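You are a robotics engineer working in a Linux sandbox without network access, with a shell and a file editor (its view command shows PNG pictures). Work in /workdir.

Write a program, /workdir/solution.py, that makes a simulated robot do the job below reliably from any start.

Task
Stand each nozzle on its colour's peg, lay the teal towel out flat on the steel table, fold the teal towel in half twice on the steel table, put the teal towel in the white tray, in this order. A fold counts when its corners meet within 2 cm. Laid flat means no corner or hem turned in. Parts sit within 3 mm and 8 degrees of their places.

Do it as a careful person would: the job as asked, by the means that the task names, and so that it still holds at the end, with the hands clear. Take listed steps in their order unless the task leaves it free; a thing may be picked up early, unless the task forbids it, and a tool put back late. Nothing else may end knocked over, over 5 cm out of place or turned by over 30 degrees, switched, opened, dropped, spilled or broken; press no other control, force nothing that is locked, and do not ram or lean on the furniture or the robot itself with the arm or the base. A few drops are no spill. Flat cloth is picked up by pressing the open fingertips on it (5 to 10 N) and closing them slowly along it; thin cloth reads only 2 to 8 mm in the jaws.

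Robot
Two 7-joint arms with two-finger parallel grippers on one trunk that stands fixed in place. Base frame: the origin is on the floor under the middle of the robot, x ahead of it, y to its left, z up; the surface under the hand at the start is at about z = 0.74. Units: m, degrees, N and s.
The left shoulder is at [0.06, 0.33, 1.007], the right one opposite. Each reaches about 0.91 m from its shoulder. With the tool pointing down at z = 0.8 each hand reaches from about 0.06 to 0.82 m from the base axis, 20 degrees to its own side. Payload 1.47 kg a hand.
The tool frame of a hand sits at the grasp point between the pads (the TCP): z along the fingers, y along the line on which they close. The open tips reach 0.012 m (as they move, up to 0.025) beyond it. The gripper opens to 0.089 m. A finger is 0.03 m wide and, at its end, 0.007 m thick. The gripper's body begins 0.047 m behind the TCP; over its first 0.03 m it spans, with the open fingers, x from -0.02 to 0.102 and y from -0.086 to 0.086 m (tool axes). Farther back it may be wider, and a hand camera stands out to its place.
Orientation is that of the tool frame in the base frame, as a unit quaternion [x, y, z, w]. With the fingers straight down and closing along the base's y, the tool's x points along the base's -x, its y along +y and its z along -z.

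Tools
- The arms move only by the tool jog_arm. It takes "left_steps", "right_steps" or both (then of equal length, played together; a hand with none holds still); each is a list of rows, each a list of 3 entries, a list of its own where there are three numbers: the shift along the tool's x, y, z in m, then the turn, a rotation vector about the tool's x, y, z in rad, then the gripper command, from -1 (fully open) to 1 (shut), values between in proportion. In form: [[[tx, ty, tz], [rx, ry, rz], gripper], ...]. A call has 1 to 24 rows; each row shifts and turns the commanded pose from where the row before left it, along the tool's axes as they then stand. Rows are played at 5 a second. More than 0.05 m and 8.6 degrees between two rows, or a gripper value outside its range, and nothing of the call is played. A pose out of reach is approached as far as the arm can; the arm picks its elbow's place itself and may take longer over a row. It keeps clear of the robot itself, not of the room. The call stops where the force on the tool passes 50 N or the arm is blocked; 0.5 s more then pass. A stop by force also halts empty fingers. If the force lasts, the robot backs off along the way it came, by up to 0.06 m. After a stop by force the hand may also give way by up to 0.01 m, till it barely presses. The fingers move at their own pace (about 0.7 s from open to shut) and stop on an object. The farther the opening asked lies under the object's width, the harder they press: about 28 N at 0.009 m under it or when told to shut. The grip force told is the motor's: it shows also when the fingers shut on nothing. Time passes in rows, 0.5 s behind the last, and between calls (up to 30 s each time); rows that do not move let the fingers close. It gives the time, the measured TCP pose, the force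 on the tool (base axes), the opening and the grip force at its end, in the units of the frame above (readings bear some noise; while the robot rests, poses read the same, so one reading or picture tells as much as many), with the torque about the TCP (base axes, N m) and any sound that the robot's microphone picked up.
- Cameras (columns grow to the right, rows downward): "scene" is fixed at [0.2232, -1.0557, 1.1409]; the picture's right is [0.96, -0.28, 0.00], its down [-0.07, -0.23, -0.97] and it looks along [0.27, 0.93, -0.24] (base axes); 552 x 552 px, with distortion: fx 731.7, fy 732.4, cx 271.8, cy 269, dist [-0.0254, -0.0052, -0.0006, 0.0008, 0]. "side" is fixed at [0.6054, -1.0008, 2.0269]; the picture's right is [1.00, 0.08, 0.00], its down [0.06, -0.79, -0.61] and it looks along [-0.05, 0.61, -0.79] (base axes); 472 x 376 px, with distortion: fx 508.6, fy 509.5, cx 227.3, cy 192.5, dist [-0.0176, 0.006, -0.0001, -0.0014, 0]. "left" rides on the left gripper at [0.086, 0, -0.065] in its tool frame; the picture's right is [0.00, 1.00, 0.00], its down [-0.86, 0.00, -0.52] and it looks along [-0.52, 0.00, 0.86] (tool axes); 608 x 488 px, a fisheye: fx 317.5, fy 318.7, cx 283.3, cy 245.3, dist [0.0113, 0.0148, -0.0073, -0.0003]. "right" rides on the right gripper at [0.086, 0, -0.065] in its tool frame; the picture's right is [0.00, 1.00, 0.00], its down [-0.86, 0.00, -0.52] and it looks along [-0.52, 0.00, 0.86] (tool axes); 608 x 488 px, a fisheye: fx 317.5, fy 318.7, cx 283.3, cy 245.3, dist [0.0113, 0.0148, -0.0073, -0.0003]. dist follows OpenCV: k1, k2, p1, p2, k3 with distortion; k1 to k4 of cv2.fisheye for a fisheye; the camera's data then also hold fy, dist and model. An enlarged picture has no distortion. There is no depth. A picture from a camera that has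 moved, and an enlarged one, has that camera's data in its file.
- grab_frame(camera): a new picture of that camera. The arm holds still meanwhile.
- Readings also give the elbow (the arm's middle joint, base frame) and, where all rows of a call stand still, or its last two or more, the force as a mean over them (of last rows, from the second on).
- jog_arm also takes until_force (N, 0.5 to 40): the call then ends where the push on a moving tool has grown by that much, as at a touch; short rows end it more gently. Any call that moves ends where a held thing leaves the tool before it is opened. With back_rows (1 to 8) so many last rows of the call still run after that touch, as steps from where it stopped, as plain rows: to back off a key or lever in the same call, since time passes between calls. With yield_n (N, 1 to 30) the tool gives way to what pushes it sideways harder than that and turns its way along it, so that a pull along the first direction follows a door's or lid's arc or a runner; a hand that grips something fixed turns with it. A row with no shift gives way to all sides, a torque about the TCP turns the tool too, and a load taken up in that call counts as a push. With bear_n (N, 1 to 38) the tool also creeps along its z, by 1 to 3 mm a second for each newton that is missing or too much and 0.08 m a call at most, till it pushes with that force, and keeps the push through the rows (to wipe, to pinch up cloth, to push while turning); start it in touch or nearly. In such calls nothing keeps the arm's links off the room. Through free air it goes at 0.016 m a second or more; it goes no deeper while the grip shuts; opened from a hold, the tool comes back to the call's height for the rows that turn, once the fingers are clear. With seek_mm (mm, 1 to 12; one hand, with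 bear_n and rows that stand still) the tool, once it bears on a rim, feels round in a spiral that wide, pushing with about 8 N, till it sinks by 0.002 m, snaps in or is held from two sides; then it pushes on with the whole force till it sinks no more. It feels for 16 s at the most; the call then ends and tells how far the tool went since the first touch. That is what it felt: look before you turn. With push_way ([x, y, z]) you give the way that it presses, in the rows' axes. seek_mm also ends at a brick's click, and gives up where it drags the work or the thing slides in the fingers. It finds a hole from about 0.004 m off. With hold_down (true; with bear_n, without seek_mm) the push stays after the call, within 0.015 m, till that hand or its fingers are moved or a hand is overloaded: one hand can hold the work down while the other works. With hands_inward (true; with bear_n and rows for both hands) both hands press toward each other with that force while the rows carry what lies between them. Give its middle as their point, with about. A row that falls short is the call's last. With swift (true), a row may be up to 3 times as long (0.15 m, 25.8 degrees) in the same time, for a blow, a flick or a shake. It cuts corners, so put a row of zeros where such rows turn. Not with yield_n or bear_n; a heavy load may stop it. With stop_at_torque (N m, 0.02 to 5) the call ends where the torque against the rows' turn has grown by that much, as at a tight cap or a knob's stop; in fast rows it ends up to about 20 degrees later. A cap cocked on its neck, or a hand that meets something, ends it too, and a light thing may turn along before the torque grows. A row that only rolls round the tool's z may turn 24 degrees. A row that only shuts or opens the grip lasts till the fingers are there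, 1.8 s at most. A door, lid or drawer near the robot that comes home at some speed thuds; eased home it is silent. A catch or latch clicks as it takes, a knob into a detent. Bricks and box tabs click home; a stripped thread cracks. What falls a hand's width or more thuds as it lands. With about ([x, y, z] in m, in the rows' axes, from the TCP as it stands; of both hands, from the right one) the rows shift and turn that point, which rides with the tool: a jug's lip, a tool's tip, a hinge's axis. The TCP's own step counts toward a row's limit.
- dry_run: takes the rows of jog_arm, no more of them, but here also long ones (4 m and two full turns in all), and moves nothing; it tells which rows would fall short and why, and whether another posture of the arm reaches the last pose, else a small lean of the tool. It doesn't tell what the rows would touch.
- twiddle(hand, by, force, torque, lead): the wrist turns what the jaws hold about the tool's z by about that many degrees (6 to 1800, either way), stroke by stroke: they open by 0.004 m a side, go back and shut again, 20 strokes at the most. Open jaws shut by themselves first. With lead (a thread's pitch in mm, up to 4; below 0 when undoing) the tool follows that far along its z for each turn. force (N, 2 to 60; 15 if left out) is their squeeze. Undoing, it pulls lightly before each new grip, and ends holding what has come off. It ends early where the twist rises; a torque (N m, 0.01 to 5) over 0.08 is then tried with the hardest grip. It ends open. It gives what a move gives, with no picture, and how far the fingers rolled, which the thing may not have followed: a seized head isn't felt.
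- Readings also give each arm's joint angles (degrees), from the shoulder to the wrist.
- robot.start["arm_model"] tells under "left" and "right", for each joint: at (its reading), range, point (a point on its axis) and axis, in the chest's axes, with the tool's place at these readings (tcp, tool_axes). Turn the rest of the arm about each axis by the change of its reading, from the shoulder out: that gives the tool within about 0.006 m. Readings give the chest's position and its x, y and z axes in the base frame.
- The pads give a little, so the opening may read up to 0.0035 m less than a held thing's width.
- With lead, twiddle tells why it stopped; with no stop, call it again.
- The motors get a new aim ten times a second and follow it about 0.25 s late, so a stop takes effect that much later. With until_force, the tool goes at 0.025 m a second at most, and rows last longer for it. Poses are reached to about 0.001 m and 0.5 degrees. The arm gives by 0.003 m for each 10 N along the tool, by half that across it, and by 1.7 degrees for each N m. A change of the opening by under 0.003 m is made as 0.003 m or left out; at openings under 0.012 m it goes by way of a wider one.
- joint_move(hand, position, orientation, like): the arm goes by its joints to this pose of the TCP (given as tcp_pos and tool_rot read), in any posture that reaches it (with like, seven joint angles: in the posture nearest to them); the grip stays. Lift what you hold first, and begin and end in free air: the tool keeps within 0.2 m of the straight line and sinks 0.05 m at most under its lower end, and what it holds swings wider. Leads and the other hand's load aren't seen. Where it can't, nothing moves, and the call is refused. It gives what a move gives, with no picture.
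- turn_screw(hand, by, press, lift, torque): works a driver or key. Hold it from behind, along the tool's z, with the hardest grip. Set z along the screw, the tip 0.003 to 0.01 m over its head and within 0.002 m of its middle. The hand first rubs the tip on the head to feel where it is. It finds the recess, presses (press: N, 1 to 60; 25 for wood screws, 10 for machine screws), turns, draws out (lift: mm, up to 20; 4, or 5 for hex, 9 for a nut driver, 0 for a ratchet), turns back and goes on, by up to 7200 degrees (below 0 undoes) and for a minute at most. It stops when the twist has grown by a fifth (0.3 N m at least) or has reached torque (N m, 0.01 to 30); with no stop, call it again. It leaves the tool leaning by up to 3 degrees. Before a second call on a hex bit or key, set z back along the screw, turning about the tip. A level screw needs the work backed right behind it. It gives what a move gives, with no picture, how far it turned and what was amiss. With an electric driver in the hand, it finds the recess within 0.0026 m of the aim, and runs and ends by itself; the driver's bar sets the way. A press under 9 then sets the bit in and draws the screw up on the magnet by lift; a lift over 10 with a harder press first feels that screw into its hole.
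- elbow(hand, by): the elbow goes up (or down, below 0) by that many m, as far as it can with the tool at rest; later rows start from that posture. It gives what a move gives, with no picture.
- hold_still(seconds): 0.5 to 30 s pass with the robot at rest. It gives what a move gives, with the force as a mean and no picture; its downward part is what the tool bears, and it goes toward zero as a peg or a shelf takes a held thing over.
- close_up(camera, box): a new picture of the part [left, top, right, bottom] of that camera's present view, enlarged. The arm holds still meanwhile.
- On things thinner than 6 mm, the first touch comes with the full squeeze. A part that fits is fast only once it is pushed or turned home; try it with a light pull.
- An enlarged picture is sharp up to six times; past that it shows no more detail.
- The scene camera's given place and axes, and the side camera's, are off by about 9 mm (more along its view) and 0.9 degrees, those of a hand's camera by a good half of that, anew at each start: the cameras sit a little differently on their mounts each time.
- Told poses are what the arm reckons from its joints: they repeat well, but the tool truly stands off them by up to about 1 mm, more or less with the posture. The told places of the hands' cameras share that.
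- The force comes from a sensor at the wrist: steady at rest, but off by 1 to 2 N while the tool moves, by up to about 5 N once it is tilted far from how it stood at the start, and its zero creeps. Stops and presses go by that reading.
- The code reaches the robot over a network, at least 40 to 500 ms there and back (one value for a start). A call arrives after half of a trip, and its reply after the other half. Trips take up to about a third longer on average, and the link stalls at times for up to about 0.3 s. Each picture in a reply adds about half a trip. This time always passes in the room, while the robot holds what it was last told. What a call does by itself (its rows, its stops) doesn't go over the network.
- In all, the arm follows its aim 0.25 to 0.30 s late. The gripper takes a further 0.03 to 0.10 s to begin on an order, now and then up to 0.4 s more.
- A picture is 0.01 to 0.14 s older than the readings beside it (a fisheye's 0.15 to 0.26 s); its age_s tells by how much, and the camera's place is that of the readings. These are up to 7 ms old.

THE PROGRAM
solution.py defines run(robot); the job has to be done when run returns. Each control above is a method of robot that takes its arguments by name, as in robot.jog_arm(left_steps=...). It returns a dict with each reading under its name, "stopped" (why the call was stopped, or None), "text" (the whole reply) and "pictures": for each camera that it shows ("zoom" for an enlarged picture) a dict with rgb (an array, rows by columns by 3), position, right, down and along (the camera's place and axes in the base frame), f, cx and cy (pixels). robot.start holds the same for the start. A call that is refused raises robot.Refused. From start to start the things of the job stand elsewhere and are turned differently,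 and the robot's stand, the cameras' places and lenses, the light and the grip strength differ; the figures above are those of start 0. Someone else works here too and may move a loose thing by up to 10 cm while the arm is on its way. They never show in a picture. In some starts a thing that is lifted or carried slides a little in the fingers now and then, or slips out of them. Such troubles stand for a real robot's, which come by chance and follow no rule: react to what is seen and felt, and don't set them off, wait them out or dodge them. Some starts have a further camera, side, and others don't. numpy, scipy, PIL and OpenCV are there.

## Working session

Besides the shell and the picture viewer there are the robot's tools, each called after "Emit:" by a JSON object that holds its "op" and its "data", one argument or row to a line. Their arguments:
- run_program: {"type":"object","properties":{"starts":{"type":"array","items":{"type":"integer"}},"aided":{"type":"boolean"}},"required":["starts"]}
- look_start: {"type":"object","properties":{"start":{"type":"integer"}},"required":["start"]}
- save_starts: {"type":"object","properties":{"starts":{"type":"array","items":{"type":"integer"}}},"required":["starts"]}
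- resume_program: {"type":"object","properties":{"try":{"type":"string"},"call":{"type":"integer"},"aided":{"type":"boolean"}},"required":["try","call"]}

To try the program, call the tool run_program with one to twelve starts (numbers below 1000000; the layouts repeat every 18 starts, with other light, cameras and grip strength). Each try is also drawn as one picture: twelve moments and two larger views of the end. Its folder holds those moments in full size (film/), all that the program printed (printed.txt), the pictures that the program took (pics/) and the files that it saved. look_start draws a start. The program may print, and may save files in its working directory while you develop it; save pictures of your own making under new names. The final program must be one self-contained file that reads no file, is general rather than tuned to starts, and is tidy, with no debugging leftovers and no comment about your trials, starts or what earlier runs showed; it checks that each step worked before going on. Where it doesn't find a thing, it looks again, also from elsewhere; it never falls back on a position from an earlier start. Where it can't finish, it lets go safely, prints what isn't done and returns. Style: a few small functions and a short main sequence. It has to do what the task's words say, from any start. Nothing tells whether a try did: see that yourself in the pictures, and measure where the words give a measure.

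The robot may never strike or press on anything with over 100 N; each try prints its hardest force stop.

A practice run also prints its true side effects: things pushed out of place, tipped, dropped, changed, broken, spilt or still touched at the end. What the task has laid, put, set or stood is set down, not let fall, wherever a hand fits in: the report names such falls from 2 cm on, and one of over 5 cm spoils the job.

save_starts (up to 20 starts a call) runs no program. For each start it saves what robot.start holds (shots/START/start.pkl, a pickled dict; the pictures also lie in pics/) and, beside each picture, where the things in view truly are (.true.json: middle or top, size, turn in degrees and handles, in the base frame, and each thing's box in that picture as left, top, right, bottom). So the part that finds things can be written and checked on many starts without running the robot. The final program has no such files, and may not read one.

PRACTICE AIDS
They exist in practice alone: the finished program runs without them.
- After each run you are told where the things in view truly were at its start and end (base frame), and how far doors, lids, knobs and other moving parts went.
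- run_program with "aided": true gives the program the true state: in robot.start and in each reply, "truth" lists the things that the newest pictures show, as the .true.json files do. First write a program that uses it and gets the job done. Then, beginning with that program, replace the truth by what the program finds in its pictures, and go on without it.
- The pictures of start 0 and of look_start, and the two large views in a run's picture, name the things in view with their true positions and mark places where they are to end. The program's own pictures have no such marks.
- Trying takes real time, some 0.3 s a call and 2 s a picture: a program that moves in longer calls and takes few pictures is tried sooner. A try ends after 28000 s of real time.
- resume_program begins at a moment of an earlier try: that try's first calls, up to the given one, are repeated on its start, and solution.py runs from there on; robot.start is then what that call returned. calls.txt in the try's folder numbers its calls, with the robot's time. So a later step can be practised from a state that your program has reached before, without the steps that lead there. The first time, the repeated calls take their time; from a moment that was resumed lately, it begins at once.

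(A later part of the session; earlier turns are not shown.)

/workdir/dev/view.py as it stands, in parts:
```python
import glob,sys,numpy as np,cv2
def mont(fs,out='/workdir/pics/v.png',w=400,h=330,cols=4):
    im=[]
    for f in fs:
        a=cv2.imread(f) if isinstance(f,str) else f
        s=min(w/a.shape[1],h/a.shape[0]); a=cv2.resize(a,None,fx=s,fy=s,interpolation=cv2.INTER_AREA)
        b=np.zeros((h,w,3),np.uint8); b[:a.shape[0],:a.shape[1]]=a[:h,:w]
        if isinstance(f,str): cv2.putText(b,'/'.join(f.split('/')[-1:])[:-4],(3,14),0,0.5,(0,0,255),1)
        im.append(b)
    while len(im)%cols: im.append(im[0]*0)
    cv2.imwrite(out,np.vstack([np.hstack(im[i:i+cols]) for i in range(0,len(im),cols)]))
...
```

Emit:
{"op": "run_program", "data": {
  "starts": [72,73,74,75,76,77,78,79,80,81,82,89],
  "aided": true
}}

```text
start 72: the program ran to its end; ended at 532 s after 287 calls; force stops 0; side effects: none; picture: runs/039_start72/film.png
truly, at the start (base frame, m): red flow nozzle middle [0.508, 0.223, 0.762], turned -17.0 degrees; yellow flow nozzle middle [0.687, 0.114, 0.762], turned -131.0 degrees; green flow nozzle middle [0.502, 0.321, 0.762], turned 97.0 degrees; blue flow nozzle middle [0.498, 0.133, 0.762], turned 19.0 degrees; teal towel middle [0.648, -0.072, 0.758], its own corners [[0.592, -0.059, 0.741], [0.521, -0.165, 0.741], [0.639, -0.17, 0.764], [0.765, 0.013, 0.741]], 34% lying open; white tray top [0.615, -0.365, 0.744], turned -90.0 degrees; white tray middle [0.615, -0.365, 0.752], turned -90.0 degrees
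truly, at the end (base frame, m): red flow nozzle middle [0.589, 0.336, 0.772], turned -17.0 degrees; yellow flow nozzle middle [0.591, 0.281, 0.772], turned -16.0 degrees; green flow nozzle middle [0.591, 0.227, 0.772], turned 98.0 degrees; blue flow nozzle middle [0.591, 0.174, 0.772], turned 17.0 degrees; teal towel middle [0.612, -0.375, 0.748], its own corners [[0.512, -0.432, 0.745], [0.529, -0.44, 0.745], [0.512, -0.439, 0.75], [0.51, -0.437, 0.747]], 26% lying open; steel table top [0.735, -0.05, 0.74], turned -90.0 degrees; white tray top [0.614, -0.372, 0.744], turned -90.0 degrees; white tray middle [0.614, -0.372, 0.752], turned -90.0 degrees; bench multimeter range knob middle [0.629, -0.638, 0.949], turned to 0.0 degrees (shut 0.0, open 180.0); cordless soldering iron middle [0.402, -0.68, 0.909], turned -6.0 degrees
truly, parts that move: bench multimeter range knob turns from 0 (shut) to 180 (open) degrees: 0 at the start, 0 to 0 on the way, 0 at the end
Done.

start 73: the program ran to its end; ended at 730 s after 413 calls; force stops 0; side effects: dr tray was pushed out of place; picture: runs/039_start73/film.png
truly, at the start (base frame, m): red flow nozzle middle [0.52, 0.223, 0.762], turned 56.0 degrees; yellow flow nozzle middle [0.598, 0.421, 0.762], turned 132.0 degrees; green flow nozzle middle [0.503, 0.282, 0.762], turned -149.0 degrees; blue flow nozzle middle [0.661, 0.227, 0.762], turned 146.0 degrees; teal towel middle [0.637, -0.069, 0.761], its own corners [[0.581, -0.064, 0.741], [0.526, -0.116, 0.761], [0.616, -0.15, 0.746], [0.713, -0.047, 0.796]], 26% lying open; steel table top [0.735, -0.05, 0.74], turned -90.0 degrees; white tray top [0.615, -0.365, 0.744], turned -90.0 degrees
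truly, at the end (base frame, m): red flow nozzle middle [0.59, 0.337, 0.772], turned 56.0 degrees; yellow flow nozzle middle [0.59, 0.283, 0.772], turned 133.0 degrees; green flow nozzle middle [0.59, 0.227, 0.772], turned -149.0 degrees; blue flow nozzle middle [0.59, 0.174, 0.772], turned 146.0 degrees; teal towel middle [0.646, -0.045, 0.746], its own corners [[0.665, -0.275, 0.743], [0.549, -0.085, 0.741], [0.536, 0.129, 0.755], [0.642, 0.115, 0.744]], 41% lying open; steel table top [0.735, -0.05, 0.74], turned -90.0 degrees; white tray top [0.615, -0.429, 0.744], turned -90.0 degrees; white tray middle [0.615, -0.429, 0.752], turned -90.0 degrees; bench multimeter range knob middle [0.629, -0.638, 0.949], turned to 0.0 degrees (shut 0.0, open 180.0)
truly, parts that move: bench multimeter range knob turns from 0 (shut) to 180 (open) degrees: 0 at the start, 0 to 0 on the way, 0 at the end
Stopped, as time. Not done: towel laid flat, folded twice and in the tray; tray back in its place.

start 74: the program ran to its end; ended at 430 s after 233 calls; force stops 0; side effects: none; picture: runs/039_start74/film.png
truly, at the start (base frame, m): red flow nozzle middle [0.455, 0.295, 0.762], turned -86.0 degrees; yellow flow nozzle middle [0.472, 0.504, 0.762], turned -88.0 degrees; green flow nozzle middle [0.47, 0.398, 0.762], turned -141.0 degrees; blue flow nozzle middle [0.602, 0.534, 0.762], turned 27.0 degrees; teal towel middle [0.622, 0.03, 0.759], its own corners [[0.569, 0.037, 0.741], [0.513, -0.012, 0.763], [0.607, -0.059, 0.741], [0.755, 0.074, 0.741]], 27% lying open; steel table top [0.685, 0.05, 0.74], turned -90.0 degrees; white tray top [0.565, -0.265, 0.744], turned -90.0 degrees; white tray middle [0.565, -0.265, 0.752], turned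 -90.0 degrees
truly, at the end (base frame, m): red flow nozzle middle [0.54, 0.435, 0.772], turned -86.0 degrees; yellow flow nozzle middle [0.54, 0.383, 0.772], turned -89.0 degrees; green flow nozzle middle [0.541, 0.328, 0.772], turned -141.0 degrees; blue flow nozzle middle [0.541, 0.275, 0.772], turned 27.0 degrees; teal towel middle [0.556, -0.278, 0.747], its own corners [[0.459, -0.336, 0.746], [0.462, -0.335, 0.745], [0.459, -0.345, 0.751], [0.457, -0.342, 0.749]], 27% lying open; steel table top [0.685, 0.05, 0.74], turned -90.0 degrees; white tray top [0.565, -0.27, 0.744], turned -90.0 degrees; white tray middle [0.565, -0.27, 0.752], turned -90.0 degrees; bench multimeter range knob middle [0.579, -0.538, 0.949], turned to 0.0 degrees (shut 0.0, open 180.0); cordless soldering iron middle [0.352, -0.58, 0.909], turned -6.0 degrees; reel of solder middle [0.36, -0.65, 0.911], turned -90.0 degrees
truly, parts that move: bench multimeter range knob turns from 0 (shut) to 180 (open) degrees: 0 at the start, 0 to 0 on the way, 0 at the end
Done.

start 75: the program ran to its end; ended at 461 s after 267 calls; force stops 0; side effects: none; picture: runs/039_start75/film.png
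truly, at the start (base frame, m): red flow nozzle middle [0.454, 0.302, 0.762], turned -29.0 degrees; yellow flow nozzle middle [0.479, 0.218, 0.762], turned -18.0 degrees; green flow nozzle middle [0.478, 0.17, 0.762], turned 177.0 degrees; blue flow nozzle middle [0.471, 0.113, 0.762], turned 170.0 degrees; teal towel middle [0.635, -0.034, 0.759], its own corners [[0.594, -0.055, 0.741], [0.586, -0.169, 0.741], [0.659, -0.111, 0.769], [0.711, 0.063, 0.741]], 29% lying open; steel table top [0.685, -0.05, 0.74], turned -90.0 degrees; white tray top [0.565, -0.365, 0.744], turned -90.0 degrees
truly, at the end (base frame, m): red flow nozzle middle [0.539, 0.336, 0.772], turned -29.0 degrees; yellow flow nozzle middle [0.539, 0.282, 0.772], turned -17.0 degrees; green flow nozzle middle [0.539, 0.229, 0.772], turned 177.0 degrees; blue flow nozzle middle [0.54, 0.174, 0.772], turned 171.0 degrees; teal towel middle [0.559, -0.373, 0.748], its own corners [[0.463, -0.436, 0.747], [0.466, -0.435, 0.745], [0.466, -0.44, 0.749], [0.462, -0.436, 0.748]], 27% lying open; steel table top [0.685, -0.05, 0.74], turned -90.0 degrees; white tray top [0.565, -0.372, 0.744], turned -90.0 degrees; white tray middle [0.565, -0.372, 0.752], turned -90.0 degrees; bench multimeter range knob middle [0.579, -0.638, 0.949], turned to 0.0 degrees (shut 0.0, open 180.0)
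truly, parts that move: bench multimeter range knob turns from 0 (shut) to 180 (open) degrees: 0 at the start, 0 to 0 on the way, 0 at the end
Done.

start 76: the program ran to its end; ended at 364 s after 230 calls; force stops 0; side effects: none; picture: runs/039_start76/film.png
truly, at the start (base frame, m): red flow nozzle middle [0.451, 0.119, 0.762], turned -81.0 degrees; yellow flow nozzle middle [0.449, 0.305, 0.762], turned 35.0 degrees; green flow nozzle middle [0.572, 0.403, 0.762], turned -21.0 degrees; blue flow nozzle middle [0.44, 0.241, 0.762], turned 55.0 degrees; teal towel middle [0.641, -0.079, 0.757], its own corners [[0.59, -0.061, 0.741], [0.557, -0.184, 0.741], [0.627, -0.207, 0.741], [0.743, -0.018, 0.741]], 35% lying open; steel table top [0.685, -0.05, 0.74], turned -90.0 degrees; white tray top [0.565, -0.365, 0.744], turned -90.0 degrees; white tray middle [0.565, -0.365, 0.752], turned -90.0 degrees
truly, at the end (base frame, m): red flow nozzle middle [0.541, 0.335, 0.772], turned -81.0 degrees; yellow flow nozzle middle [0.54, 0.281, 0.772], turned 36.0 degrees; green flow nozzle middle [0.54, 0.227, 0.772], turned -21.0 degrees; blue flow nozzle middle [0.541, 0.173, 0.772], turned 55.0 degrees; teal towel middle [0.565, -0.372, 0.75], its own corners [[0.47, -0.429, 0.746], [0.478, -0.422, 0.745], [0.469, -0.445, 0.747], [0.469, -0.441, 0.745]], 25% lying open; steel table top [0.685, -0.05, 0.74], turned -90.0 degrees; white tray top [0.565, -0.367, 0.744], turned -90.0 degrees; white tray middle [0.565, -0.367, 0.752], turned -90.0 degrees; bench multimeter range knob middle [0.579, -0.638, 0.949], turned to 0.0 degrees (shut 0.0, open 180.0)
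truly, parts that move: bench multimeter range knob turns from 0 (shut) to 180 (open) degrees: 0 at the start, 0 to 0 on the way, 0 at the end
Done.

start 77: the program ran to its end; ended at 395 s after 249 calls; force stops 0; side effects: none; picture: runs/039_start77/film.png
truly, at the start (base frame, m): red flow nozzle middle [0.558, 0.416, 0.762], turned 67.0 degrees; yellow flow nozzle middle [0.392, 0.169, 0.762], turned -164.0 degrees; green flow nozzle middle [0.422, 0.32, 0.762], turned 140.0 degrees; blue flow nozzle middle [0.407, 0.232, 0.762], turned 162.0 degrees; teal towel middle [0.579, -0.021, 0.762], its own corners [[0.531, -0.014, 0.741], [0.5, -0.122, 0.741], [0.57, -0.111, 0.741], [0.701, 0.064, 0.741]], 29% lying open; steel table top [0.635, -0.05, 0.74], turned -90.0 degrees; white tray top [0.515, -0.365, 0.744], turned -90.0 degrees
truly, at the end (base frame, m): red flow nozzle middle [0.491, 0.337, 0.772], turned 68.0 degrees; yellow flow nozzle middle [0.489, 0.282, 0.772], turned -164.0 degrees; green flow nozzle middle [0.491, 0.228, 0.772], turned 140.0 degrees; blue flow nozzle middle [0.491, 0.174, 0.772], turned 162.0 degrees; teal towel middle [0.507, -0.364, 0.748], its own corners [[0.407, -0.421, 0.746], [0.414, -0.421, 0.745], [0.408, -0.429, 0.749], [0.406, -0.423, 0.748]], 27% lying open; steel table top [0.635, -0.05, 0.74], turned -90.0 degrees; white tray top [0.516, -0.364, 0.744], turned -90.0 degrees; white tray middle [0.516, -0.364, 0.752], turned -90.0 degrees; bench multimeter range knob middle [0.529, -0.638, 0.949], turned to 0.0 degrees (shut 0.0, open 180.0)
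truly, parts that move: bench multimeter range knob turns from 0 (shut) to 180 (open) degrees: 0 at the start, 0 to 0 on the way, 0 at the end
Done.

start 78: the program ran to its end; ended at 577 s after 316 calls; force stops 0; side effects: none; picture: runs/039_start78/film.png
truly, at the start (base frame, m): red flow nozzle middle [0.412, 0.389, 0.762], turned -8.0 degrees; yellow flow nozzle middle [0.49, 0.384, 0.762], turned 162.0 degrees; green flow nozzle middle [0.477, 0.226, 0.762], turned -67.0 degrees; blue flow nozzle middle [0.454, 0.284, 0.762], turned -94.0 degrees; teal towel middle [0.636, -0.061, 0.762], its own corners [[0.584, -0.056, 0.741], [0.565, -0.156, 0.741], [0.653, -0.118, 0.742], [0.747, 0.047, 0.741]], 31% lying open; steel table top [0.685, -0.05, 0.74], turned -90.0 degrees; white tray top [0.565, -0.365, 0.744], turned -90.0 degrees
truly, at the end (base frame, m): red flow nozzle middle [0.539, 0.337, 0.772], turned -8.0 degrees; yellow flow nozzle middle [0.54, 0.282, 0.772], turned 163.0 degrees; green flow nozzle middle [0.541, 0.228, 0.772], turned -67.0 degrees; blue flow nozzle middle [0.541, 0.175, 0.772], turned -94.0 degrees; teal towel middle [0.564, -0.368, 0.748], its own corners [[0.482, -0.446, 0.747], [0.472, -0.438, 0.746], [0.47, -0.435, 0.747], [0.472, -0.431, 0.752]], 26% lying open; steel table top [0.685, -0.05, 0.74], turned -90.0 degrees; white tray top [0.565, -0.365, 0.744], turned -90.0 degrees; white tray middle [0.565, -0.365, 0.752], turned -90.0 degrees; bench multimeter range knob middle [0.579, -0.638, 0.949], turned to 0.0 degrees (shut 0.0, open 180.0)
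truly, parts that move: bench multimeter range knob turns from 0 (shut) to 180 (open) degrees: 0 at the start, 0 to 0 on the way, 0 at the end
Done.

start 79: the program ran to its end; ended at 717 s after 394 calls; force stops 0; side effects: dr tray was pushed out of place; picture: runs/039_start79/film.png
truly, at the start (base frame, m): red flow nozzle middle [0.419, 0.269, 0.762], turned 77.0 degrees; yellow flow nozzle middle [0.561, 0.27, 0.762], turned -36.0 degrees; green flow nozzle middle [0.422, 0.199, 0.762], turned -99.0 degrees; blue flow nozzle middle [0.373, 0.344, 0.762], turned 17.0 degrees; teal towel middle [0.534, 0.033, 0.759], its own corners [[0.476, 0.027, 0.741], [0.473, -0.086, 0.741], [0.542, -0.054, 0.762], [0.631, 0.151, 0.741]], 31% lying open; steel table top [0.635, 0.0, 0.74], turned -90.0 degrees; white tray top [0.515, -0.315, 0.744], turned -90.0 degrees; white tray middle [0.515, -0.315, 0.752], turned -90.0 degrees
truly, at the end (base frame, m): red flow nozzle middle [0.489, 0.386, 0.772], turned 76.0 degrees; yellow flow nozzle middle [0.489, 0.332, 0.772], turned -36.0 degrees; green flow nozzle middle [0.49, 0.277, 0.772], turned -101.0 degrees; blue flow nozzle middle [0.491, 0.224, 0.772], turned 17.0 degrees; teal towel middle [0.509, -0.032, 0.742], its own corners [[0.384, -0.235, 0.741], [0.639, -0.212, 0.759], [0.638, 0.167, 0.751], [0.37, 0.156, 0.741]], 96% lying open; steel table top [0.635, 0.0, 0.74], turned -90.0 degrees; white tray top [0.516, -0.384, 0.744], turned -92.0 degrees; white tray middle [0.516, -0.384, 0.752], turned -92.0 degrees; bench multimeter range knob middle [0.529, -0.588, 0.949], turned to 0.0 degrees (shut 0.0, open 180.0); cordless soldering iron middle [0.302, -0.63, 0.909],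 turned -6.0 degrees
truly, parts that move: bench multimeter range knob turns from 0 (shut) to 180 (open) degrees: 0 at the start, 0 to 0 on the way, 0 at the end
Stopped, as time. Not done: towel laid flat, folded twice and in the tray; tray back in its place.

start 80: the program ran to its end; ended at 714 s after 361 calls; force stops 0; side effects: dr tray was pushed out of place; picture: runs/039_start80/film.png
truly, at the start (base frame, m): red flow nozzle middle [0.389, 0.36, 0.762], turned -161.0 degrees; yellow flow nozzle middle [0.467, 0.163, 0.762], turned 143.0 degrees; green flow nozzle middle [0.467, 0.485, 0.762], turned -126.0 degrees; blue flow nozzle middle [0.417, 0.454, 0.762], turned 87.0 degrees; teal towel middle [0.587, 0.005, 0.761], its own corners [[0.543, -0.003, 0.741], [0.546, -0.133, 0.741], [0.636, -0.086, 0.742], [0.531, 0.056, 0.752]], 26% lying open; steel table top [0.635, 0.0, 0.74], turned -90.0 degrees; white tray top [0.515, -0.315, 0.744], turned -90.0 degrees; white tray middle [0.515, -0.315, 0.752], turned -90.0 degrees
truly, at the end (base frame, m): red flow nozzle middle [0.489, 0.386, 0.772], turned -161.0 degrees; yellow flow nozzle middle [0.489, 0.332, 0.772], turned 15.0 degrees; green flow nozzle middle [0.49, 0.278, 0.772], turned -126.0 degrees; blue flow nozzle middle [0.491, 0.224, 0.772], turned 87.0 degrees; teal towel middle [0.501, -0.035, 0.742], its own corners [[0.371, -0.236, 0.741], [0.632, -0.219, 0.752], [0.639, 0.159, 0.744], [0.368, 0.151, 0.748]], 97% lying open; steel table top [0.635, 0.0, 0.74], turned -90.0 degrees; white tray top [0.515, -0.378, 0.744], turned -90.0 degrees; white tray middle [0.515, -0.378, 0.752], turned -90.0 degrees; bench multimeter range knob middle [0.529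, -0.588, 0.949], turned to 0.0 degrees (shut 0.0, open 180.0); cordless soldering iron middle [0.302, -0.63, 0.909], turned -6.0 degrees
truly, parts that move: bench multimeter range knob turns from 0 (shut) to 180 (open) degrees: 0 at the start, 0 to 0 on the way, 0 at the end
Stopped, as time. Not done: towel laid flat, folded twice and in the tray; tray back in its place.

start 81: the program ran to its end; ended at 721 s after 372 calls; force stops 0; side effects: dr tray was pushed out of place; picture: runs/039_start81/film.png
truly, at the start (base frame, m): red flow nozzle middle [0.368, 0.346, 0.762], turned 87.0 degrees; yellow flow nozzle middle [0.353, 0.177, 0.762], turned 102.0 degrees; green flow nozzle middle [0.327, 0.288, 0.762], turned -72.0 degrees; blue flow nozzle middle [0.525, 0.152, 0.762], turned 106.0 degrees; teal towel middle [0.513, -0.079, 0.759], its own corners [[0.466, -0.067, 0.741], [0.412, -0.176, 0.741], [0.498, -0.184, 0.741], [0.535, -0.035, 0.81]], 28% lying open; steel table top [0.585, -0.05, 0.74], turned -90.0 degrees; white tray top [0.465, -0.365, 0.744], turned -90.0 degrees; white tray middle [0.465, -0.365, 0.752], turned -90.0 degrees
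truly, at the end (base frame, m): red flow nozzle middle [0.44, 0.337, 0.772], turned 87.0 degrees; yellow flow nozzle middle [0.44, 0.283, 0.772], turned 114.0 degrees; green flow nozzle middle [0.441, 0.229, 0.772], turned -72.0 degrees; blue flow nozzle middle [0.439, 0.175, 0.772], turned 105.0 degrees; teal towel middle [0.447, -0.07, 0.741], its own corners [[0.59, 0.12, 0.741], [0.318, 0.13, 0.741], [0.31, -0.262, 0.741], [0.567, -0.252, 0.741]], 97% lying open; steel table top [0.585, -0.05, 0.74], turned -90.0 degrees; white tray top [0.465, -0.429, 0.744], turned -90.0 degrees; white tray middle [0.465, -0.429, 0.752], turned -90.0 degrees; bench multimeter range knob middle [0.479, -0.638, 0.949], turned to 0.0 degrees (shut 0.0, open 180.0)
truly, parts that move: bench multimeter range knob turns from 0 (shut) to 180 (open) degrees: 0 at the start, 0 to 0 on the way, 0 at the end
Stopped, as time. Not done: towel laid flat, folded twice and in the tray; tray back in its place.

start 82: the program ran to its end; ended at 405 s after 233 calls; force stops 0; side effects: none; picture: runs/039_start82/film.png
truly, at the start (base frame, m): red flow nozzle middle [0.516, 0.21, 0.762], turned 70.0 degrees; yellow flow nozzle middle [0.346, 0.194, 0.762], turned -46.0 degrees; green flow nozzle middle [0.359, 0.3, 0.762], turned -140.0 degrees; blue flow nozzle middle [0.344, 0.112, 0.762], turned 57.0 degrees; teal towel middle [0.532, 0.004, 0.759], its own corners [[0.476, 0.003, 0.741], [0.438, -0.102, 0.741], [0.54, -0.09, 0.741], [0.562, 0.047, 0.776]], 32% lying open; steel table top [0.585, -0.05, 0.74], turned -90.0 degrees; white tray top [0.465, -0.365, 0.744], turned -90.0 degrees; white tray middle [0.465, -0.365, 0.752], turned -90.0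 degrees
truly, at the end (base frame, m): red flow nozzle middle [0.439, 0.335, 0.772], turned 71.0 degrees; yellow flow nozzle middle [0.44, 0.281, 0.772], turned -45.0 degrees; green flow nozzle middle [0.441, 0.227, 0.772], turned -139.0 degrees; blue flow nozzle middle [0.441, 0.174, 0.772], turned 56.0 degrees; teal towel middle [0.458, -0.372, 0.748], its own corners [[0.361, -0.429, 0.747], [0.362, -0.427, 0.745], [0.36, -0.435, 0.75], [0.36, -0.433, 0.749]], 27% lying open; steel table top [0.585, -0.05, 0.74], turned -90.0 degrees; white tray top [0.466, -0.369, 0.744], turned -90.0 degrees; white tray middle [0.466, -0.369, 0.752], turned -90.0 degrees; bench multimeter range knob middle [0.479, -0.638, 0.949], turned to 0.0 degrees (shut 0.0, open 180.0)
truly, parts that move: bench multimeter range knob turns from 0 (shut) to 180 (open) degrees: 0 at the start, 0 to 0 on the way, 0 at the end
Done.

start 89: the program ran to its end; ended at 711 s after 368 calls; force stops 0; side effects: dr tray was pushed out of place; picture: runs/039_start89/film.png
truly, at the start (base frame, m): red flow nozzle middle [0.52, 0.351, 0.762], turned -55.0 degrees; yellow flow nozzle middle [0.639, 0.2, 0.762], turned -155.0 degrees; green flow nozzle middle [0.575, 0.491, 0.762], turned -147.0 degrees; blue flow nozzle middle [0.572, 0.416, 0.762], turned -21.0 degrees; teal towel middle [0.66, 0.074, 0.761], its own corners [[0.609, 0.054, 0.741], [0.595, -0.032, 0.773], [0.693, -0.007, 0.76], [0.674, 0.102, 0.798]], 25% lying open; steel table top [0.785, 0.05, 0.74], turned -90.0 degrees; white tray top [0.665, -0.265, 0.744], turned -90.0 degrees; white tray middle [0.665, -0.265, 0.752], turned -90.0 degrees
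truly, at the end (base frame, m): red flow nozzle middle [0.639, 0.437, 0.772], turned -51.0 degrees; yellow flow nozzle middle [0.639, 0.383, 0.772], turned -157.0 degrees; green flow nozzle middle [0.641, 0.329, 0.772], turned -147.0 degrees; blue flow nozzle middle [0.639, 0.275, 0.772], turned -20.0 degrees; teal towel middle [0.698, 0.026, 0.744], its own corners [[0.748, -0.207, 0.755], [0.556, -0.072, 0.741], [0.777, 0.231, 0.744], [0.58, 0.118, 0.753]], 57% lying open; steel table top [0.785, 0.05, 0.74], turned -90.0 degrees; white tray top [0.667, -0.333, 0.744], turned -91.0 degrees; cordless soldering iron middle [0.452, -0.58, 0.909], turned -6.0 degrees; white tray middle [0.667, -0.333, 0.752], turned -91.0 degrees; bench multimeter range knob middle [0.679, -0.538, 0.949], turned to 0.0 degrees (shut 0.0, open 180.0); reel of solder middle [0.46, -0.65, 0.911], turned -90.0 degrees
truly, parts that move: bench multimeter range knob turns from 0 (shut) to 180 (open) degrees: 0 at the start, 0 to 0 on the way, 0 at the end
Stopped, as time. Not done: towel laid flat, folded twice and in the tray; tray back in its place.
```

```bash
cd /workdir/dev; python sm.py '039*' v | cut -c1-200
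```

```text
== 039_start72 {tuck:0 inset:0.032 limit:700 seed:10} MISS69 stand70 MISS76 MISS79 MISS81 MISS83 stand84 stand97
147: 0.34 firstR[1,0.004] w2.4 h.447 s.452 >L[3,.005] w2.9 T0.416
180: 0.6 FLIP [[3,.043],[0,.036]] w2.9/2.4 T0.285
199: 0.75 PL1LR
207: 0.92  273 270 | 394 353 | 459 463 z[2,1,4,1] err 3:11^1 0:8^2 2:3^4 1:10^1 | [0.39,0.279] blunt [14,11,4,15] SMOOTH [[3,.037],[0,.041]] w2.4/2.4 T0.287
226: 0.99  276 272 | 393 388 | 474 480 z[1,1,4,1] err 3:2^1 0:5^1 2:2^4 1:8^1 | [0.393,0.277] blunt [5,3,2,10] w2.4/2.4
242:FOLD1 0.52  2 6 | 395 399 | 395 399 z[1,3,5,1]  | [0.396,0.142] blunt  w3.6
258:FOLD2 0.26  20 4 | 21 16 | 16 21 z[1,1,6,2]  | [0.202,0.14] blunt  w4.1
275:END 0.25  19 4 | 18 5 | 8 20 z[5,5,10,7]  | [0.204,0.142] blunt 
== 039_start73 {tuck:0 inset:0.032 limit:700 seed:6}
90: 0.26 firstR[3,0.05] w4.0 h.36 s.366 >L[1,.004] w2.0 T0.356
123: 0.53 firstL[0,0.007] w2.0 h.455 s.459 >R[2,.033] w2.4 T0.429
156: 0.57 FLIP [[1,.037],[2,.024]] w2.4/2.4 T0.297
175: 0.41 firstR[3,0.007] w2.4 h.445 s.442 >L[1,.006] w2.4 T0.427
208: 0.61 FLIP [[0,.038],[3,.034]] w2.4/1.6 T0.307
227: 0.69 PL1R
235: 0.72 PL1R
243: 0.73 PL1R
251: 0.73 firstL[0,0.062] w3.6 h.409 s.404 >R[2,.004] w2.7 T0.389
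284: 0.44 firstR[1,0.006] w2.4 h.431 s.428 >L[3,.006] w1.6 T0.418
320: 0.57 FLIP [[3,.036],[0,.038]] w2.4/2.4 T0.293
339: 0.71 PL1LR
348: 0.78 PL1LR
357: 0.66 firstL[2,0.006] w2.7 h.42 s.414 >R[0,.004] w2.4 T0.390
390: 0.55 FLIP [[3,.034],[0,.041]] w2.4/2.7 T0.288
409: 0.41
== 039_start74 {tuck:0 inset:0.032 limit:700 seed:4}
83: 0.27 firstR[1,0.023] w2.7 h.409 s.412 >L[3,.005] w2.4 T0.408
116: 0.53 FLIP [[3,.038],[0,.037]] w2.4/2.4 T0.303
135: 0.78 PL1LR
143: 0.86  245 207 | 396 379 | 457 439 z[22,1,1,5] err 3:67^5 0:28^22 2:33^1 1:17^1 | [0.394,0.255] blunt [37,20,36,20] PL1LR
152: 0.97  270 273 | 394 379 | 471 473 z[1,1,1,4] err 3:1^4 0:5^1 2:6^1 1:3^1 | [0.391,0.28] blunt [2,7,0,6] SMOOTH [[3,.033],[0,.036]] w2.4/2.4 T0.303
171: 0.98  270 273 | 396 387 | 479 474 z[1,1,1,1] err 3:2^1 0:5^1 2:1^1 1:4^1 | [0.394,0.277] blunt [5,7,2,8] w2.4/2.4
187:FOLD1 0.52  2 5 | 395 398 | 396 397 z[1,3,4,1]  | [0.396,0.141] blunt  w4.1
204:FOLD2 0.27  5 4 | 22 17 | 20 20 z[2,1,3,1]  | [0.201,0.154] blunt  w6.5
221:END 0.28  3 4 | 12 7 | 10 9 z[6,5,11,9]  | [0.204,0.148] blunt 
== 039_start75 {tuck:0.008 inset:0.032 limit:700 seed:7}
82: 0.29 firstR[1,0.004] w2.4 h.442 s.453 >L[3,.007] w3.1 T0.401
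115: 0.59 firstR[0,0.003] w1.7 h.47 s.474 >L[2,.004] THIN[0.] >L[2,.004] w2.4 T0.446
159: 0.58 FLIP [[3,.034],[0,.054]] w2.0/2.0 T0.271
178: 0.85  224 193 | 391 376 | 453 419 z[25,1,1,11] err 3:81^11 0:50^25 2:43^1 1:30^1 | [0.394,0.243] blunt [54,31,44,32] PL1LR
186: 0.98  274 274 | 394 379 | 480 467 z[1,1,1,1] err 3:6^1 0:2^1 2:9^1 1:2^1 | [0.392,0.274] blunt [10,3,12,2] SMOOTH [[3,.038],[0,.039]] w2.4/2.4 T0.302
206: 1.0  277 273 | 393 394 | 482 478 z[1,1,1,1] err 3:2^1 0:5^1 2:2^1 1:3^1 | [0.394,0.276] blunt [3,2,1,1] w2.4/2.7
222:FOLD1 0.51  4 5 | 394 398 | 396 396 z[1,4,2,1]  | [0.396,0.14] blunt  w4.1
238:FOLD2 0.25  9 5 | 10 3 | 5 12 z[2,1,6,4]  | [0.201,0.137] blunt  w6.1
255:END 0.27  3 6 | 7 1 | 5 5 z[7,5,9,8]  | [0.204,0.142] blunt 
== 039_start76 {tuck:0.008 inset:0.032 limit:700 seed:3}
82: 0.35 firstR[1,0.005] w2.4 h.429 s.438 >L[3,.005] w4.0 T0.418
115: 0.61 FLIP [[3,.039],[0,.037]] w2.4/2.4 T0.302
134: 0.79 PL1LR
142: 0.88  266 207 | 397 380 | 466 441 z[15,1,1,3] err 3:67^3 0:8^15 2:30^1 1:10^1 | [0.394,0.26] blunt [35,12,33,14] PL1L
150: 0.98  273 273 | 396 383 | 473 477 z[4,1,1,12] err 3:2^12 0:1^4 2:3^1 1:1^1 | [0.391,0.277] blunt [3,2,3,4] SMOOTH [[3,.036],[0,.036]] w2.9/2.4 T0.292
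169: 1.0  272 273 | 396 390 | 478 479 z[1,1,1,4] err 3:1^4 0:3^1 2:2^1 1:1^1 | [0.393,0.275] blunt [4,6,4,3] w2.4/2.9
185:FOLD1 0.51  3 6 | 396 399 | 396 399 z[1,3,2,1]  | [0.396,0.139] blunt  w5.6
201:FOLD2 0.26  10 4 | 39 28 | 32 35 z[2,1,2,1]  | [0.2,0.144] blunt  w4.5
218:END 0.26  10 4 | 23 13 | 16 21 z[6,5,7,5]  | [0.203,0.142] blunt 
== 039_start77 {tuck:0.008 inset:0.032 limit:700 seed:9}
87: 0.29 firstR[1,0.005] w2.5 h.444 s.449 >L[3,.005] w3.7 T0.416
120: 0.6 FLIP [[3,.038],[0,.036]] w1.5/2.5 THIN[0.0015,0.0025]
133: 0.61 FLIP [[3,.046],[0,.043]] w2.5/2.5 T0.288
152: 0.78 PL1LR
160: 0.87  267 213 | 395 371 | 461 441 z[14,1,1,8] err 3:62^8 0:6^14 2:33^1 1:8^1 | [0.39,0.263] blunt [37,10,36,11] PL1L
168: 0.98  274 269 | 396 379 | 469 477 z[4,1,1,3] err 3:6^3 0:4^4 2:4^1 1:4^1 | [0.391,0.277] blunt [5,0,6,3] SMOOTH [[3,.038],[0,.037]] w2.8/2.5 T0.302
187: 0.99  277 275 | 393 394 | 480 481 z[1,1,1,1] err 3:2^1 0:6^1 2:4^1 1:5^1 | [0.39,0.276] blunt [4,0,2,0] w2.5/2.5
204:FOLD1 0.52  2 4 | 395 398 | 396 397 z[1,2,2,1]  | [0.392,0.138] blunt  w5.9
220:FOLD2 0.26  9 3 | 11 8 | 10 10 z[2,1,5,3]  | [0.2,0.142] blunt  w6.8
237:END 0.27  7 7 | 11 3 | 9 10 z[6,5,9,8]  | [0.207,0.148] blunt 
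== 039_start78 {tuck:0.008 inset:0.032 limit:700 seed:11}
83: 0.31 firstL[3,0.005] w2.4 h.433 s.444 >R[1,.008] w11.7 T0.408
116: 0.57 firstR[2,0.003] w2.0 h.467 s.494 >L[0,.004] THIN[0.] >L[0,.005] w1.1 LOST0.00 h.492 s.492
168: 0.39 firstR[0,0.004] w2.4 h.44 s.439 >L[2,.003] w2.4 T0.424
201: 0.59 FLIP [[2,.051],[1,.036]] w2.4/2.4 T0.284
220: 0.78 PL1LR
228: 0.85  217 221 | 382 391 | 451 437 z[1,8,8,1] err 2:51^8 1:55^8 3:37^1 0:37^1 | [0.389,0.24] blunt [36,34,39,39] PL1LR
236: 0.96  268 265 | 378 390 | 473 462 z[1,11,7,1] err 2:6^7 1:4^11 3:6^1 0:3^1 | [0.389,0.274] blunt [7,5,7,7] SMOOTH [[2,.037],[1,.038]] w2.4/2.4 T0.302
255: 0.99  275 274 | 387 393 | 480 474 z[1,7,5,1] err 2:4^5 1:3^7 3:2^1 0:3^1 | [0.395,0.278] blunt [5,0,3,2] w2.4/2.4
271:FOLD1 0.52  5 11 | 398 395 | 403 390 z[2,1,1,3]  | [0.398,0.139] blunt  w4.0
287:FOLD2 0.27  11 5 | 2 10 | 10 7 z[2,2,3,8]  | [0.2,0.138] blunt  w4.0
304:END 0.26  13 7 | 4 19 | 17 9 z[7,6,7,12]  | [0.205,0.146] blunt 
== 039_start79 {tuck:0 inset:0.032 limit:700 seed:8}
83: 0.31 firstL[3,0.005] w2.4 h.436 s.438 >R[1,.003] w2.4 T0.406
116: 0.53 firstL[2,0.028] THIN[0.]
128: 0.54 firstR[1,0.004] w2.4 h.459 s.457 >L[3,.003] w2.4 T0.41
161: 0.62 FLIP [[2,.036],[1,.012]] w2.4/2.4 T0.302
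180: 0.76 PL1LR
188: 0.83  199 269 | 366 396 | 463 427 z[1,5,14,1] err 2:4^14 1:76^5 3:12^1 0:47^1 | [0.394,0.262] blunt [12,59,13,48] PL1R
196: 0.86  234 247 | 362 396 | 456 441 z[1,16,24,1] err 2:24^24 1:46^16 3:30^1 0:31^1 | [0.394,0.26] blunt [16,28,31,32] PL1LR
204: 0.97  261 268 | 374 394 | 469 463 z[1,20,1,1] err 2:4^1 1:18^20 3:8^1 0:8^1 | [0.395,0.276] blunt [4,13,9,9] SMOOTH [[2,.04],[1,.026]] w2.4/2.4 T0.303
223: 0.98  267 274 | 390 395 | 478 476 z[2,11,1,1] err 2:6^1 1:5^11 3:3^1 0:3^2 | [0.396,0.277] blunt [0,4,2,2] w2.4/2.4
239:FOLD1 0.5  6 9 | 397 396 | 399 394 z[4,1,1,1]  | [0.398,0.139] blunt  w6.4
255:FOLD2 0.28  13 55 | 42 84 | 54 72 z[1,5,1,4]  | [0.224,0.136] blunt 
258: 0.28 firstR[2,0.002] THIN[0.]
270: 0.27 firstR[0,0.172] w2.4 h.329 s.331 >L[1,.007]
294: 0.19 firstR[0,0.006] chg0.32
300: 0.19 firstR[0,0.006] chg0.31
306: 0.19 firstR[1,0.006] w5.6 h.285 s.286 >LNone
331: 0.25 firstR[0,0.005] w2.0 h.438 s.471 >L[2,.007] w2.4 T0.438
364: 0.58 FLIP [[2,.05],[1,.035]] w2.4/2.4 T0.286
383: 0.79 PL1LR
391: 0.96  257 268 | 379 391 | 476 456 z[1,19,11,1] err 2:4^11 1:16^19 3:10^1 0:9^1 | [0.398,0.272] blunt [6,10,11,10]
== 039_start80 {tuck:0.008 inset:0.032 limit:700 seed:1} stand57 bring57 stand76 stand103 stand117
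167: 0.26 firstR[1,0.005] w2.3 h.445 s.45 >L[3,.003] w0.0 THIN[0.] >L[3,.004] w2.3 T0.414
211: 0.59 FLIP [[3,.042],[0,.037]] w4.0/2.3 THIN[0.004,0.0023]
224: 0.6 firstR[0,0.005] w2.3 h.441 s.448 >L[2,.003] w2.3 T0.428
258: 0.58 firstR[1,0.003] w1.6 h.405 s.478 >L[3,.042] w3.2 T0.407
291: 0.54 FLIP [[2,.037],[1,.044]] w2.3/4.0 THIN[0.0023,0.004]
304: 0.57 FLIP [[2,.04],[1,.028]] w2.3/3.6 T0.289
323: 0.71 PL1LR
331: 0.77 PL1LR
339: 0.91  241 267 | 361 383 | 460 439 z[1,11,1,8] err 2:6^1 1:43^11 3:9^8 0:80^1 | [0.383,0.275] blunt [11,6,9,3] SMOOTH [[2,.038],[1,.03]] w2.3/2.3 T0.285
358: 0.97  262 271 | 378 387 | 477 455 z[1,12,4,8] err 2:1^4 1:10^12 3:8^8 0:3^1 | [0.392,0.274] blunt [2,9,8,5]
== 039_start81 {tuck:0 inset:0.032 limit:700 seed:2}
93: 0.28 firstR[1,0.005] w2.4 h.445 s.443 >L[3,.003] w3.2 T0.414
126: 0.6 FLIP [[3,.032],[0,.036]] w2.4/2.4 T0.304
145: 0.82  177 179 | 396 379 | 431 422 z[1,1,1,3] err 3:96^3 0:94^1 2:50^1 1:63^1 | [0.396,0.234] blunt [53,48,52,63] PL1LR
153: 0.99  272 270 | 395 377 | 473 471 z[1,1,1,14] err 3:11^14 0:4^1 2:10^1 1:5^1 | [0.394,0.28] blunt [8,0,8,0] SMOOTH [[3,.031],[0,.037]] w2.9/2.4 T0.290
172: 0.97  271 276 | 394 384 | 472 479 z[1,1,2,2] err 3:3^2 0:2^1 2:7^2 1:12^1 | [0.397,0.277] blunt [2,6,2,12] w2.4/2.4
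188:FOLD1 0.51  3 7 | 395 397 | 393 399 z[1,3,3,1]  | [0.396,0.144] blunt  w3.5
204:FOLD2 0.28  4 29 | 22 5 | 26 8 z[2,1,3,3]  | [0.204,0.152] blunt  THIN[0.0013]
217:END 0.28  4 28 | 22 4 | 25 8 z[2,1,3,3]  | [0.203,0.152] blunt  w0.0 THIN[0.]
234:END 0.27  4 29 | 22 5 | 26 8 z[2,1,3,3]  | [0.205,0.152] blunt  w1.3 THIN[0.0013]
251:END 0.28  4 28 | 22 4 | 25 8 z[2,1,3,3]  | [0.204,0.154] blunt  THIN[0.0024]
267:END 0.27  3 33 | 25 5 | 28 8 z[2,1,5,2]  | [0.204,0.152] blunt  w1.9 THIN[0.0019]
284:END 0.27  4 37 | 26 8 | 29 12 z[2,1,5,2]  | [0.209,0.151] blunt 
290: 0.27 firstR[3,0.127] w12.5 h.413 s.414 >L[1,.002] w2.9 T0.378
323: 0.72 FLIP [[0,.036],[3,.04]] w2.4/2.4 T0.287
342: 0.78 PL1LR
350: 0.95  260 271 | 388 377 | 465 467 z[3,1,1,9] err 0:16^3 3:7^9 1:6^1 2:4^1 | [0.389,0.281] blunt [11,7,9,5] SMOOTH [[0,.042],[3,.034]] w2.9/2.4 T0.286
369: 0.97  272 257 | 392 373 | 474 456 z[1,1,1,1] err 0:3^1 3:26^1 1:1^1 2:2^1 | [0.392,0.28] blunt [4,21,2,3]
== 039_start82 {tuck:0.008 inset:0.032 limit:700 seed:5}
82: 0.32 firstR[1,0.005] w2.4 h.445 s.442 >L[3,.004] w2.8 T0.411
115: 0.61 FLIP [[3,.041],[0,.036]] w3.2/2.4 T0.291
134: 0.77 PL1LR
142: 0.87  265 209 | 396 369 | 458 439 z[14,1,1,9] err 3:64^9 0:9^14 2:33^1 1:14^1 | [0.393,0.259] blunt [37,16,35,16] PL1LR
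150: 0.96  273 270 | 398 372 | 468 474 z[1,1,1,7] err 3:3^7 0:3^1 2:4^1 1:3^1 | [0.393,0.28] blunt [4,3,2,5] SMOOTH [[3,.036],[0,.036]] w2.4/2.4 T0.290
172: 0.98  272 275 | 396 384 | 475 478 z[2,1,1,1] err 3:3^1 0:5^2 2:3^1 1:2^1 | [0.393,0.279] blunt [3,8,2,2] w2.4/2.4
188:FOLD1 0.52  2 5 | 396 397 | 395 398 z[1,3,2,1]  | [0.397,0.143] blunt  w4.6
204:FOLD2 0.27  4 3 | 20 13 | 17 17 z[2,1,3,2]  | [0.199,0.153] blunt  w6.3
221:END 0.27  3 3 | 10 4 | 7 7 z[7,5,10,9]  | [0.205,0.147] blunt 
== 039_start89 {tuck:0 inset:0.032 limit:700 seed:0}
94: 0.25 firstR[1,0.01] w2.9 h.428 s.419 >L[3,.003] THIN[0.] >L[3,.003] w1.9 T0.415
137: 0.54 FLIP [[3,.042],[0,.035]] w3.2/2.4 T0.287
156: 0.72 PL1LR
164: 0.86  259 215 | 394 364 | 459 433 z[15,1,1,28] err 3:58^28 0:11^15 2:61^1 1:16^1 | [0.393,0.262] blunt [40,18,31,17] PL1LR
173: 0.91  265 269 | 361 361 | 443 455 z[4,2,1,1] err 3:50^1 0:3^4 2:53^1 1:9^2 | [0.386,0.275] blunt [48,6,51,12]
176: 0.91  265 269 | 361 361 | 443 455 z[4,2,1,1] err 3:50^1 0:3^4 2:51^1 1:9^2 | [0.386,0.275] blunt [48,7,50,12]
179: 0.91  265 269 | 361 361 | 443 455 z[4,2,1,1] err 3:50^1 0:3^4 2:51^1 1:9^2 | [0.386,0.275] blunt [48,7,50,12] FLIP [[2,.034],[1,.038]] w3.2/2.4 T0.27
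198: 0.78 PL1LR
206: 0.87  228 204 | 373 395 | 437 443 z[1,23,6,2] err 2:70^6 1:46^23 3:35^2 0:36^1 | [0.396,0.245] blunt [37,29,36,33] PL1LR
215: 0.94  265 259 | 362 383 | 457 454 z[1,12,5,4] err 2:43^5 1:7^12 3:61^4 0:8^1 | [0.396,0.272] blunt [40,3,62,4] PL1L
223: 0.95  266 251 | 388 382 | 481 446 z[1,12,4,6] err 2:26^4 1:11^12 3:21^6 0:12^1 | [0.399,0.278] blunt [24,0,18,1] PL1L
231: 0.95  266 250 | 386 382 | 479 446 z[1,12,1,6] err 2:32^1 1:9^12 3:23^6 0:10^1 | [0.392,0.28] blunt [32,0,20,1] FLIP [[3,.07],[0,.038]] w2.4/2.4 T0.253
250: 0.53 firstR[1,0.003] w2.4 h.429 s.428 >L[3,.017] w2.4 T0.412
283: 0.59 FLIP [[2,.035],[1,.04]] w2.4/8.8 THIN[0.0024,0.0088]
296: 0.59 FLIP [[2,.039],[1,.043]] w2.4/2.9 T0.286
315: 0.77 PL1LR
323: 0.83  184 252 | 343 386 | 458 382 z[1,2,18,13] err 2:10^18 1:98^2 3:39^13 0:56^1 | [0.395,0.26] blunt [14,57,36,55] PL1LR
332: 0.66 firstL[2,0.003] w2.4 h.433 s.445 >R[0,.004] w1.9 T0.437
365: 0.57
```

```bash
cd /workdir/dev; python f3.py 39 | cut -c1-150; python - <<'E'
import cv2,numpy as np,glob
rows=[]
for s in (72,74,75,76,77,78,79,81,82):
    d=f'/workdir/runs/039_start{s}/'
    f1=sorted(glob.glob(d+'d*_fold1.png'))[0]; f2=sorted(glob.glob(d+'d*_fold2.png'))[0]
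    a=cv2.imread(f1)[150:352,40:420]; b=cv2.imread(f2)[120:352,200:420]
    b=cv2.resize(b,None,fx=1.3,fy=1.3); a=cv2.copyMakeBorder(a,0,b.shape[0]-a.shape[0],0,0,0)
    im=np.hstack([a,b]); cv2.putText(im,str(s),(5,20),0,0.7,(0,0,255),2); rows.append(im)
cv2.imwrite('/workdir/pics/v.png',np.vstack([np.hstack(rows[i:i+3]) for i in (0,3,6)]))
E
```

```text
039_start72  {tuck:0 inset:0.032 limit:700 seed:10}
      MISS left [0.7105,-0.0154,0.852,270.0,0.0,0.0,0.046] [0.709,0.0207,0.8486]
      MISS left [0.4991,0.2799,0.826,270.0,-0.0,0.0,0.012] [0.7116,0.0666,0.8254]
      MISS left [0.5291,0.2539,0.98,180.0,12.0,0.0,0.089] [0.7094,0.0687,0.8551]
      MISS left [0.7042,0.0785,0.842,180.0,-0.0,0.0,0.046] [0.709,0.0727,0.8492]
      MISS left [0.7055,-0.0067,0.852,270.0,0.0,0.0,0.046] [0.7058,0.0148,0.8521]
   242 F1 top-bottom [0,0,2] [-1,-4,4] [0.396,0.142] fill 0.943 lifted [0.0024,0.0024]
   258 FOLD2 max 21 [[0,12,1],[18,3,1],[-2,-4,2],[0,-3,6]] [0.202,0.14] fill 0.95 lifted [0.0036]
   275 END max 20 [[0,5,5],[17,-3,5],[-2,1,7],[0,-1,10]] [0.204,0.142] fill 0.976 lifted [0.0041]
039_start73  {tuck:0 inset:0.032 limit:700 seed:6}
039_start74  {tuck:0 inset:0.032 limit:700 seed:4}
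   187 F1 top-bottom [0,1,2] [-4,-2,3] [0.396,0.141] fill 0.962 lifted [0.0024,0.0024]
   204 FOLD2 max 22 [[8,8,1],[-4,-8,1],[3,8,2],[-3,-11,3]] [0.201,0.154] fill 0.929 lifted [0.0041]
   221 END max 12 [[3,4,5],[0,3,6],[-2,-3,9],[0,-6,11]] [0.204,0.148] fill 0.973 lifted [0.0065]
039_start75  {tuck:0.008 inset:0.032 limit:700 seed:7}
   222 F1 top-bottom [-1,2,3] [-4,-2,1] [0.396,0.14] fill 0.966 lifted [0.0024,0.0027]
   238 FOLD2 max 12 [[8,-2,1],[0,2,2],[-2,2,4],[0,-2,6]] [0.201,0.137] fill 0.964 lifted [0.0041]
   255 END max 7 [[1,2,5],[-1,0,7],[-2,0,8],[2,-4,9]] [0.204,0.142] fill 0.979 lifted [0.0061]
039_start76  {tuck:0.008 inset:0.032 limit:700 seed:3}
   185 F1 top-bottom [-2,0,2] [-5,-3,1] [0.396,0.139] fill 0.971 lifted [0.0024,0.0029]
   201 FOLD2 max 39 [[11,19,1],[-2,-14,1],[2,14,2],[-2,-18,2]] [0.2,0.144] fill 0.911 lifted [0.0056]
   218 END max 23 [[8,12,5],[0,-6,5],[0,6,6],[0,-10,7]] [0.203,0.142] fill 0.965 lifted [0.0045]
039_start77  {tuck:0.008 inset:0.032 limit:700 seed:9}
   204 F1 top-bottom [-2,1,1] [-3,-2,1] [0.392,0.138] fill 0.977 lifted [0.0025,0.0025]
   220 FOLD2 max 11 [[8,2,1],[0,6,2],[0,-2,3],[0,-4,5]] [0.2,0.142] fill 0.949 lifted [0.0059]
   237 END max 11 [[6,1,5],[0,1,6],[-2,-1,8],[0,-7,9]] [0.207,0.148] fill 0.946 lifted [0.0068]
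039_start78  {tuck:0.008 inset:0.032 limit:700 seed:11}
   271 F1 top-bottom [1,-5,1] [-7,-8,2] [0.398,0.139] fill 0.964 lifted [0.0024,0.0024]
   287 FOLD2 max 11 [[6,-7,2],[-1,2,2],[-1,0,3],[1,0,8]] [0.2,0.138] fill 0.969 lifted [0.004]
   304 END max 19 [[0,-2,6],[10,-10,7],[-3,2,7],[0,6,12]] [0.205,0.146] fill 0.956 lifted [0.004]
039_start79  {tuck:0 inset:0.032 limit:700 seed:8}
   239 F1 top-bottom [-5,-2,3] [8,3,0] [0.398,0.139] fill 0.967 lifted [0.0024,0.0024]
   255 FOLD2 max 84 [[16,-20,1],[-29,10,1],[-8,60,4],[8,-10,5]] [0.224,0.136] fill 0.909 lifted [0.0064]
039_start80  {tuck:0.008 inset:0.032 limit:700 seed:1}
039_start81  {tuck:0 inset:0.032 limit:700 seed:2}
   188 F1 top-bottom [-1,-2,2] [-5,-4,2] [0.396,0.144] fill 0.941 lifted [0.0024,0.0024]
   204 FOLD2 max 29 [[1,-2,1],[-1,2,2],[12,-20,3],[-6,2,3]] [0.204,0.152] fill 0.927 lifted [0.0035]
   217 END max 28 [[2,-1,1],[-2,1,2],[12,-20,3],[-6,2,3]] [0.203,0.152] fill 0.937 lifted [0.0035]
   234 END max 29 [[1,-2,1],[-1,2,2],[12,-20,3],[-6,2,3]] [0.205,0.152] fill 0.931 lifted [0.]
   251 END max 28 [[2,-1,1],[-2,1,2],[12,-20,3],[-6,2,3]] [0.204,0.154] fill 0.924 lifted [0.0013]
   267 END max 33 [[1,-1,1],[-1,1,2],[-6,3,2],[18,-19,5]] [0.204,0.152] fill 0.911 lifted [0.0013]
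   284 END max 37 [[2,-1,1],[-2,1,2],[-8,7,2],[24,-12,5]] [0.209,0.151] fill 0.899 lifted [0.0019]
039_start82  {tuck:0.008 inset:0.032 limit:700 seed:5}
   188 F1 top-bottom [-1,-1,2] [-4,-2,1] [0.397,0.143] fill 0.941 lifted [0.0024,0.0024]
   204 FOLD2 max 20 [[4,10,1],[2,6,2],[-2,-6,2],[-2,-10,3]] [0.199,0.153] fill 0.935 lifted [0.0046]
   221 END max 10 [[2,4,5],[0,2,7],[-2,-2,9],[0,-4,10]] [0.205,0.147] fill 0.972 lifted [0.0063]
039_start89  {tuck:0 inset:0.032 limit:700 seed:0}
```

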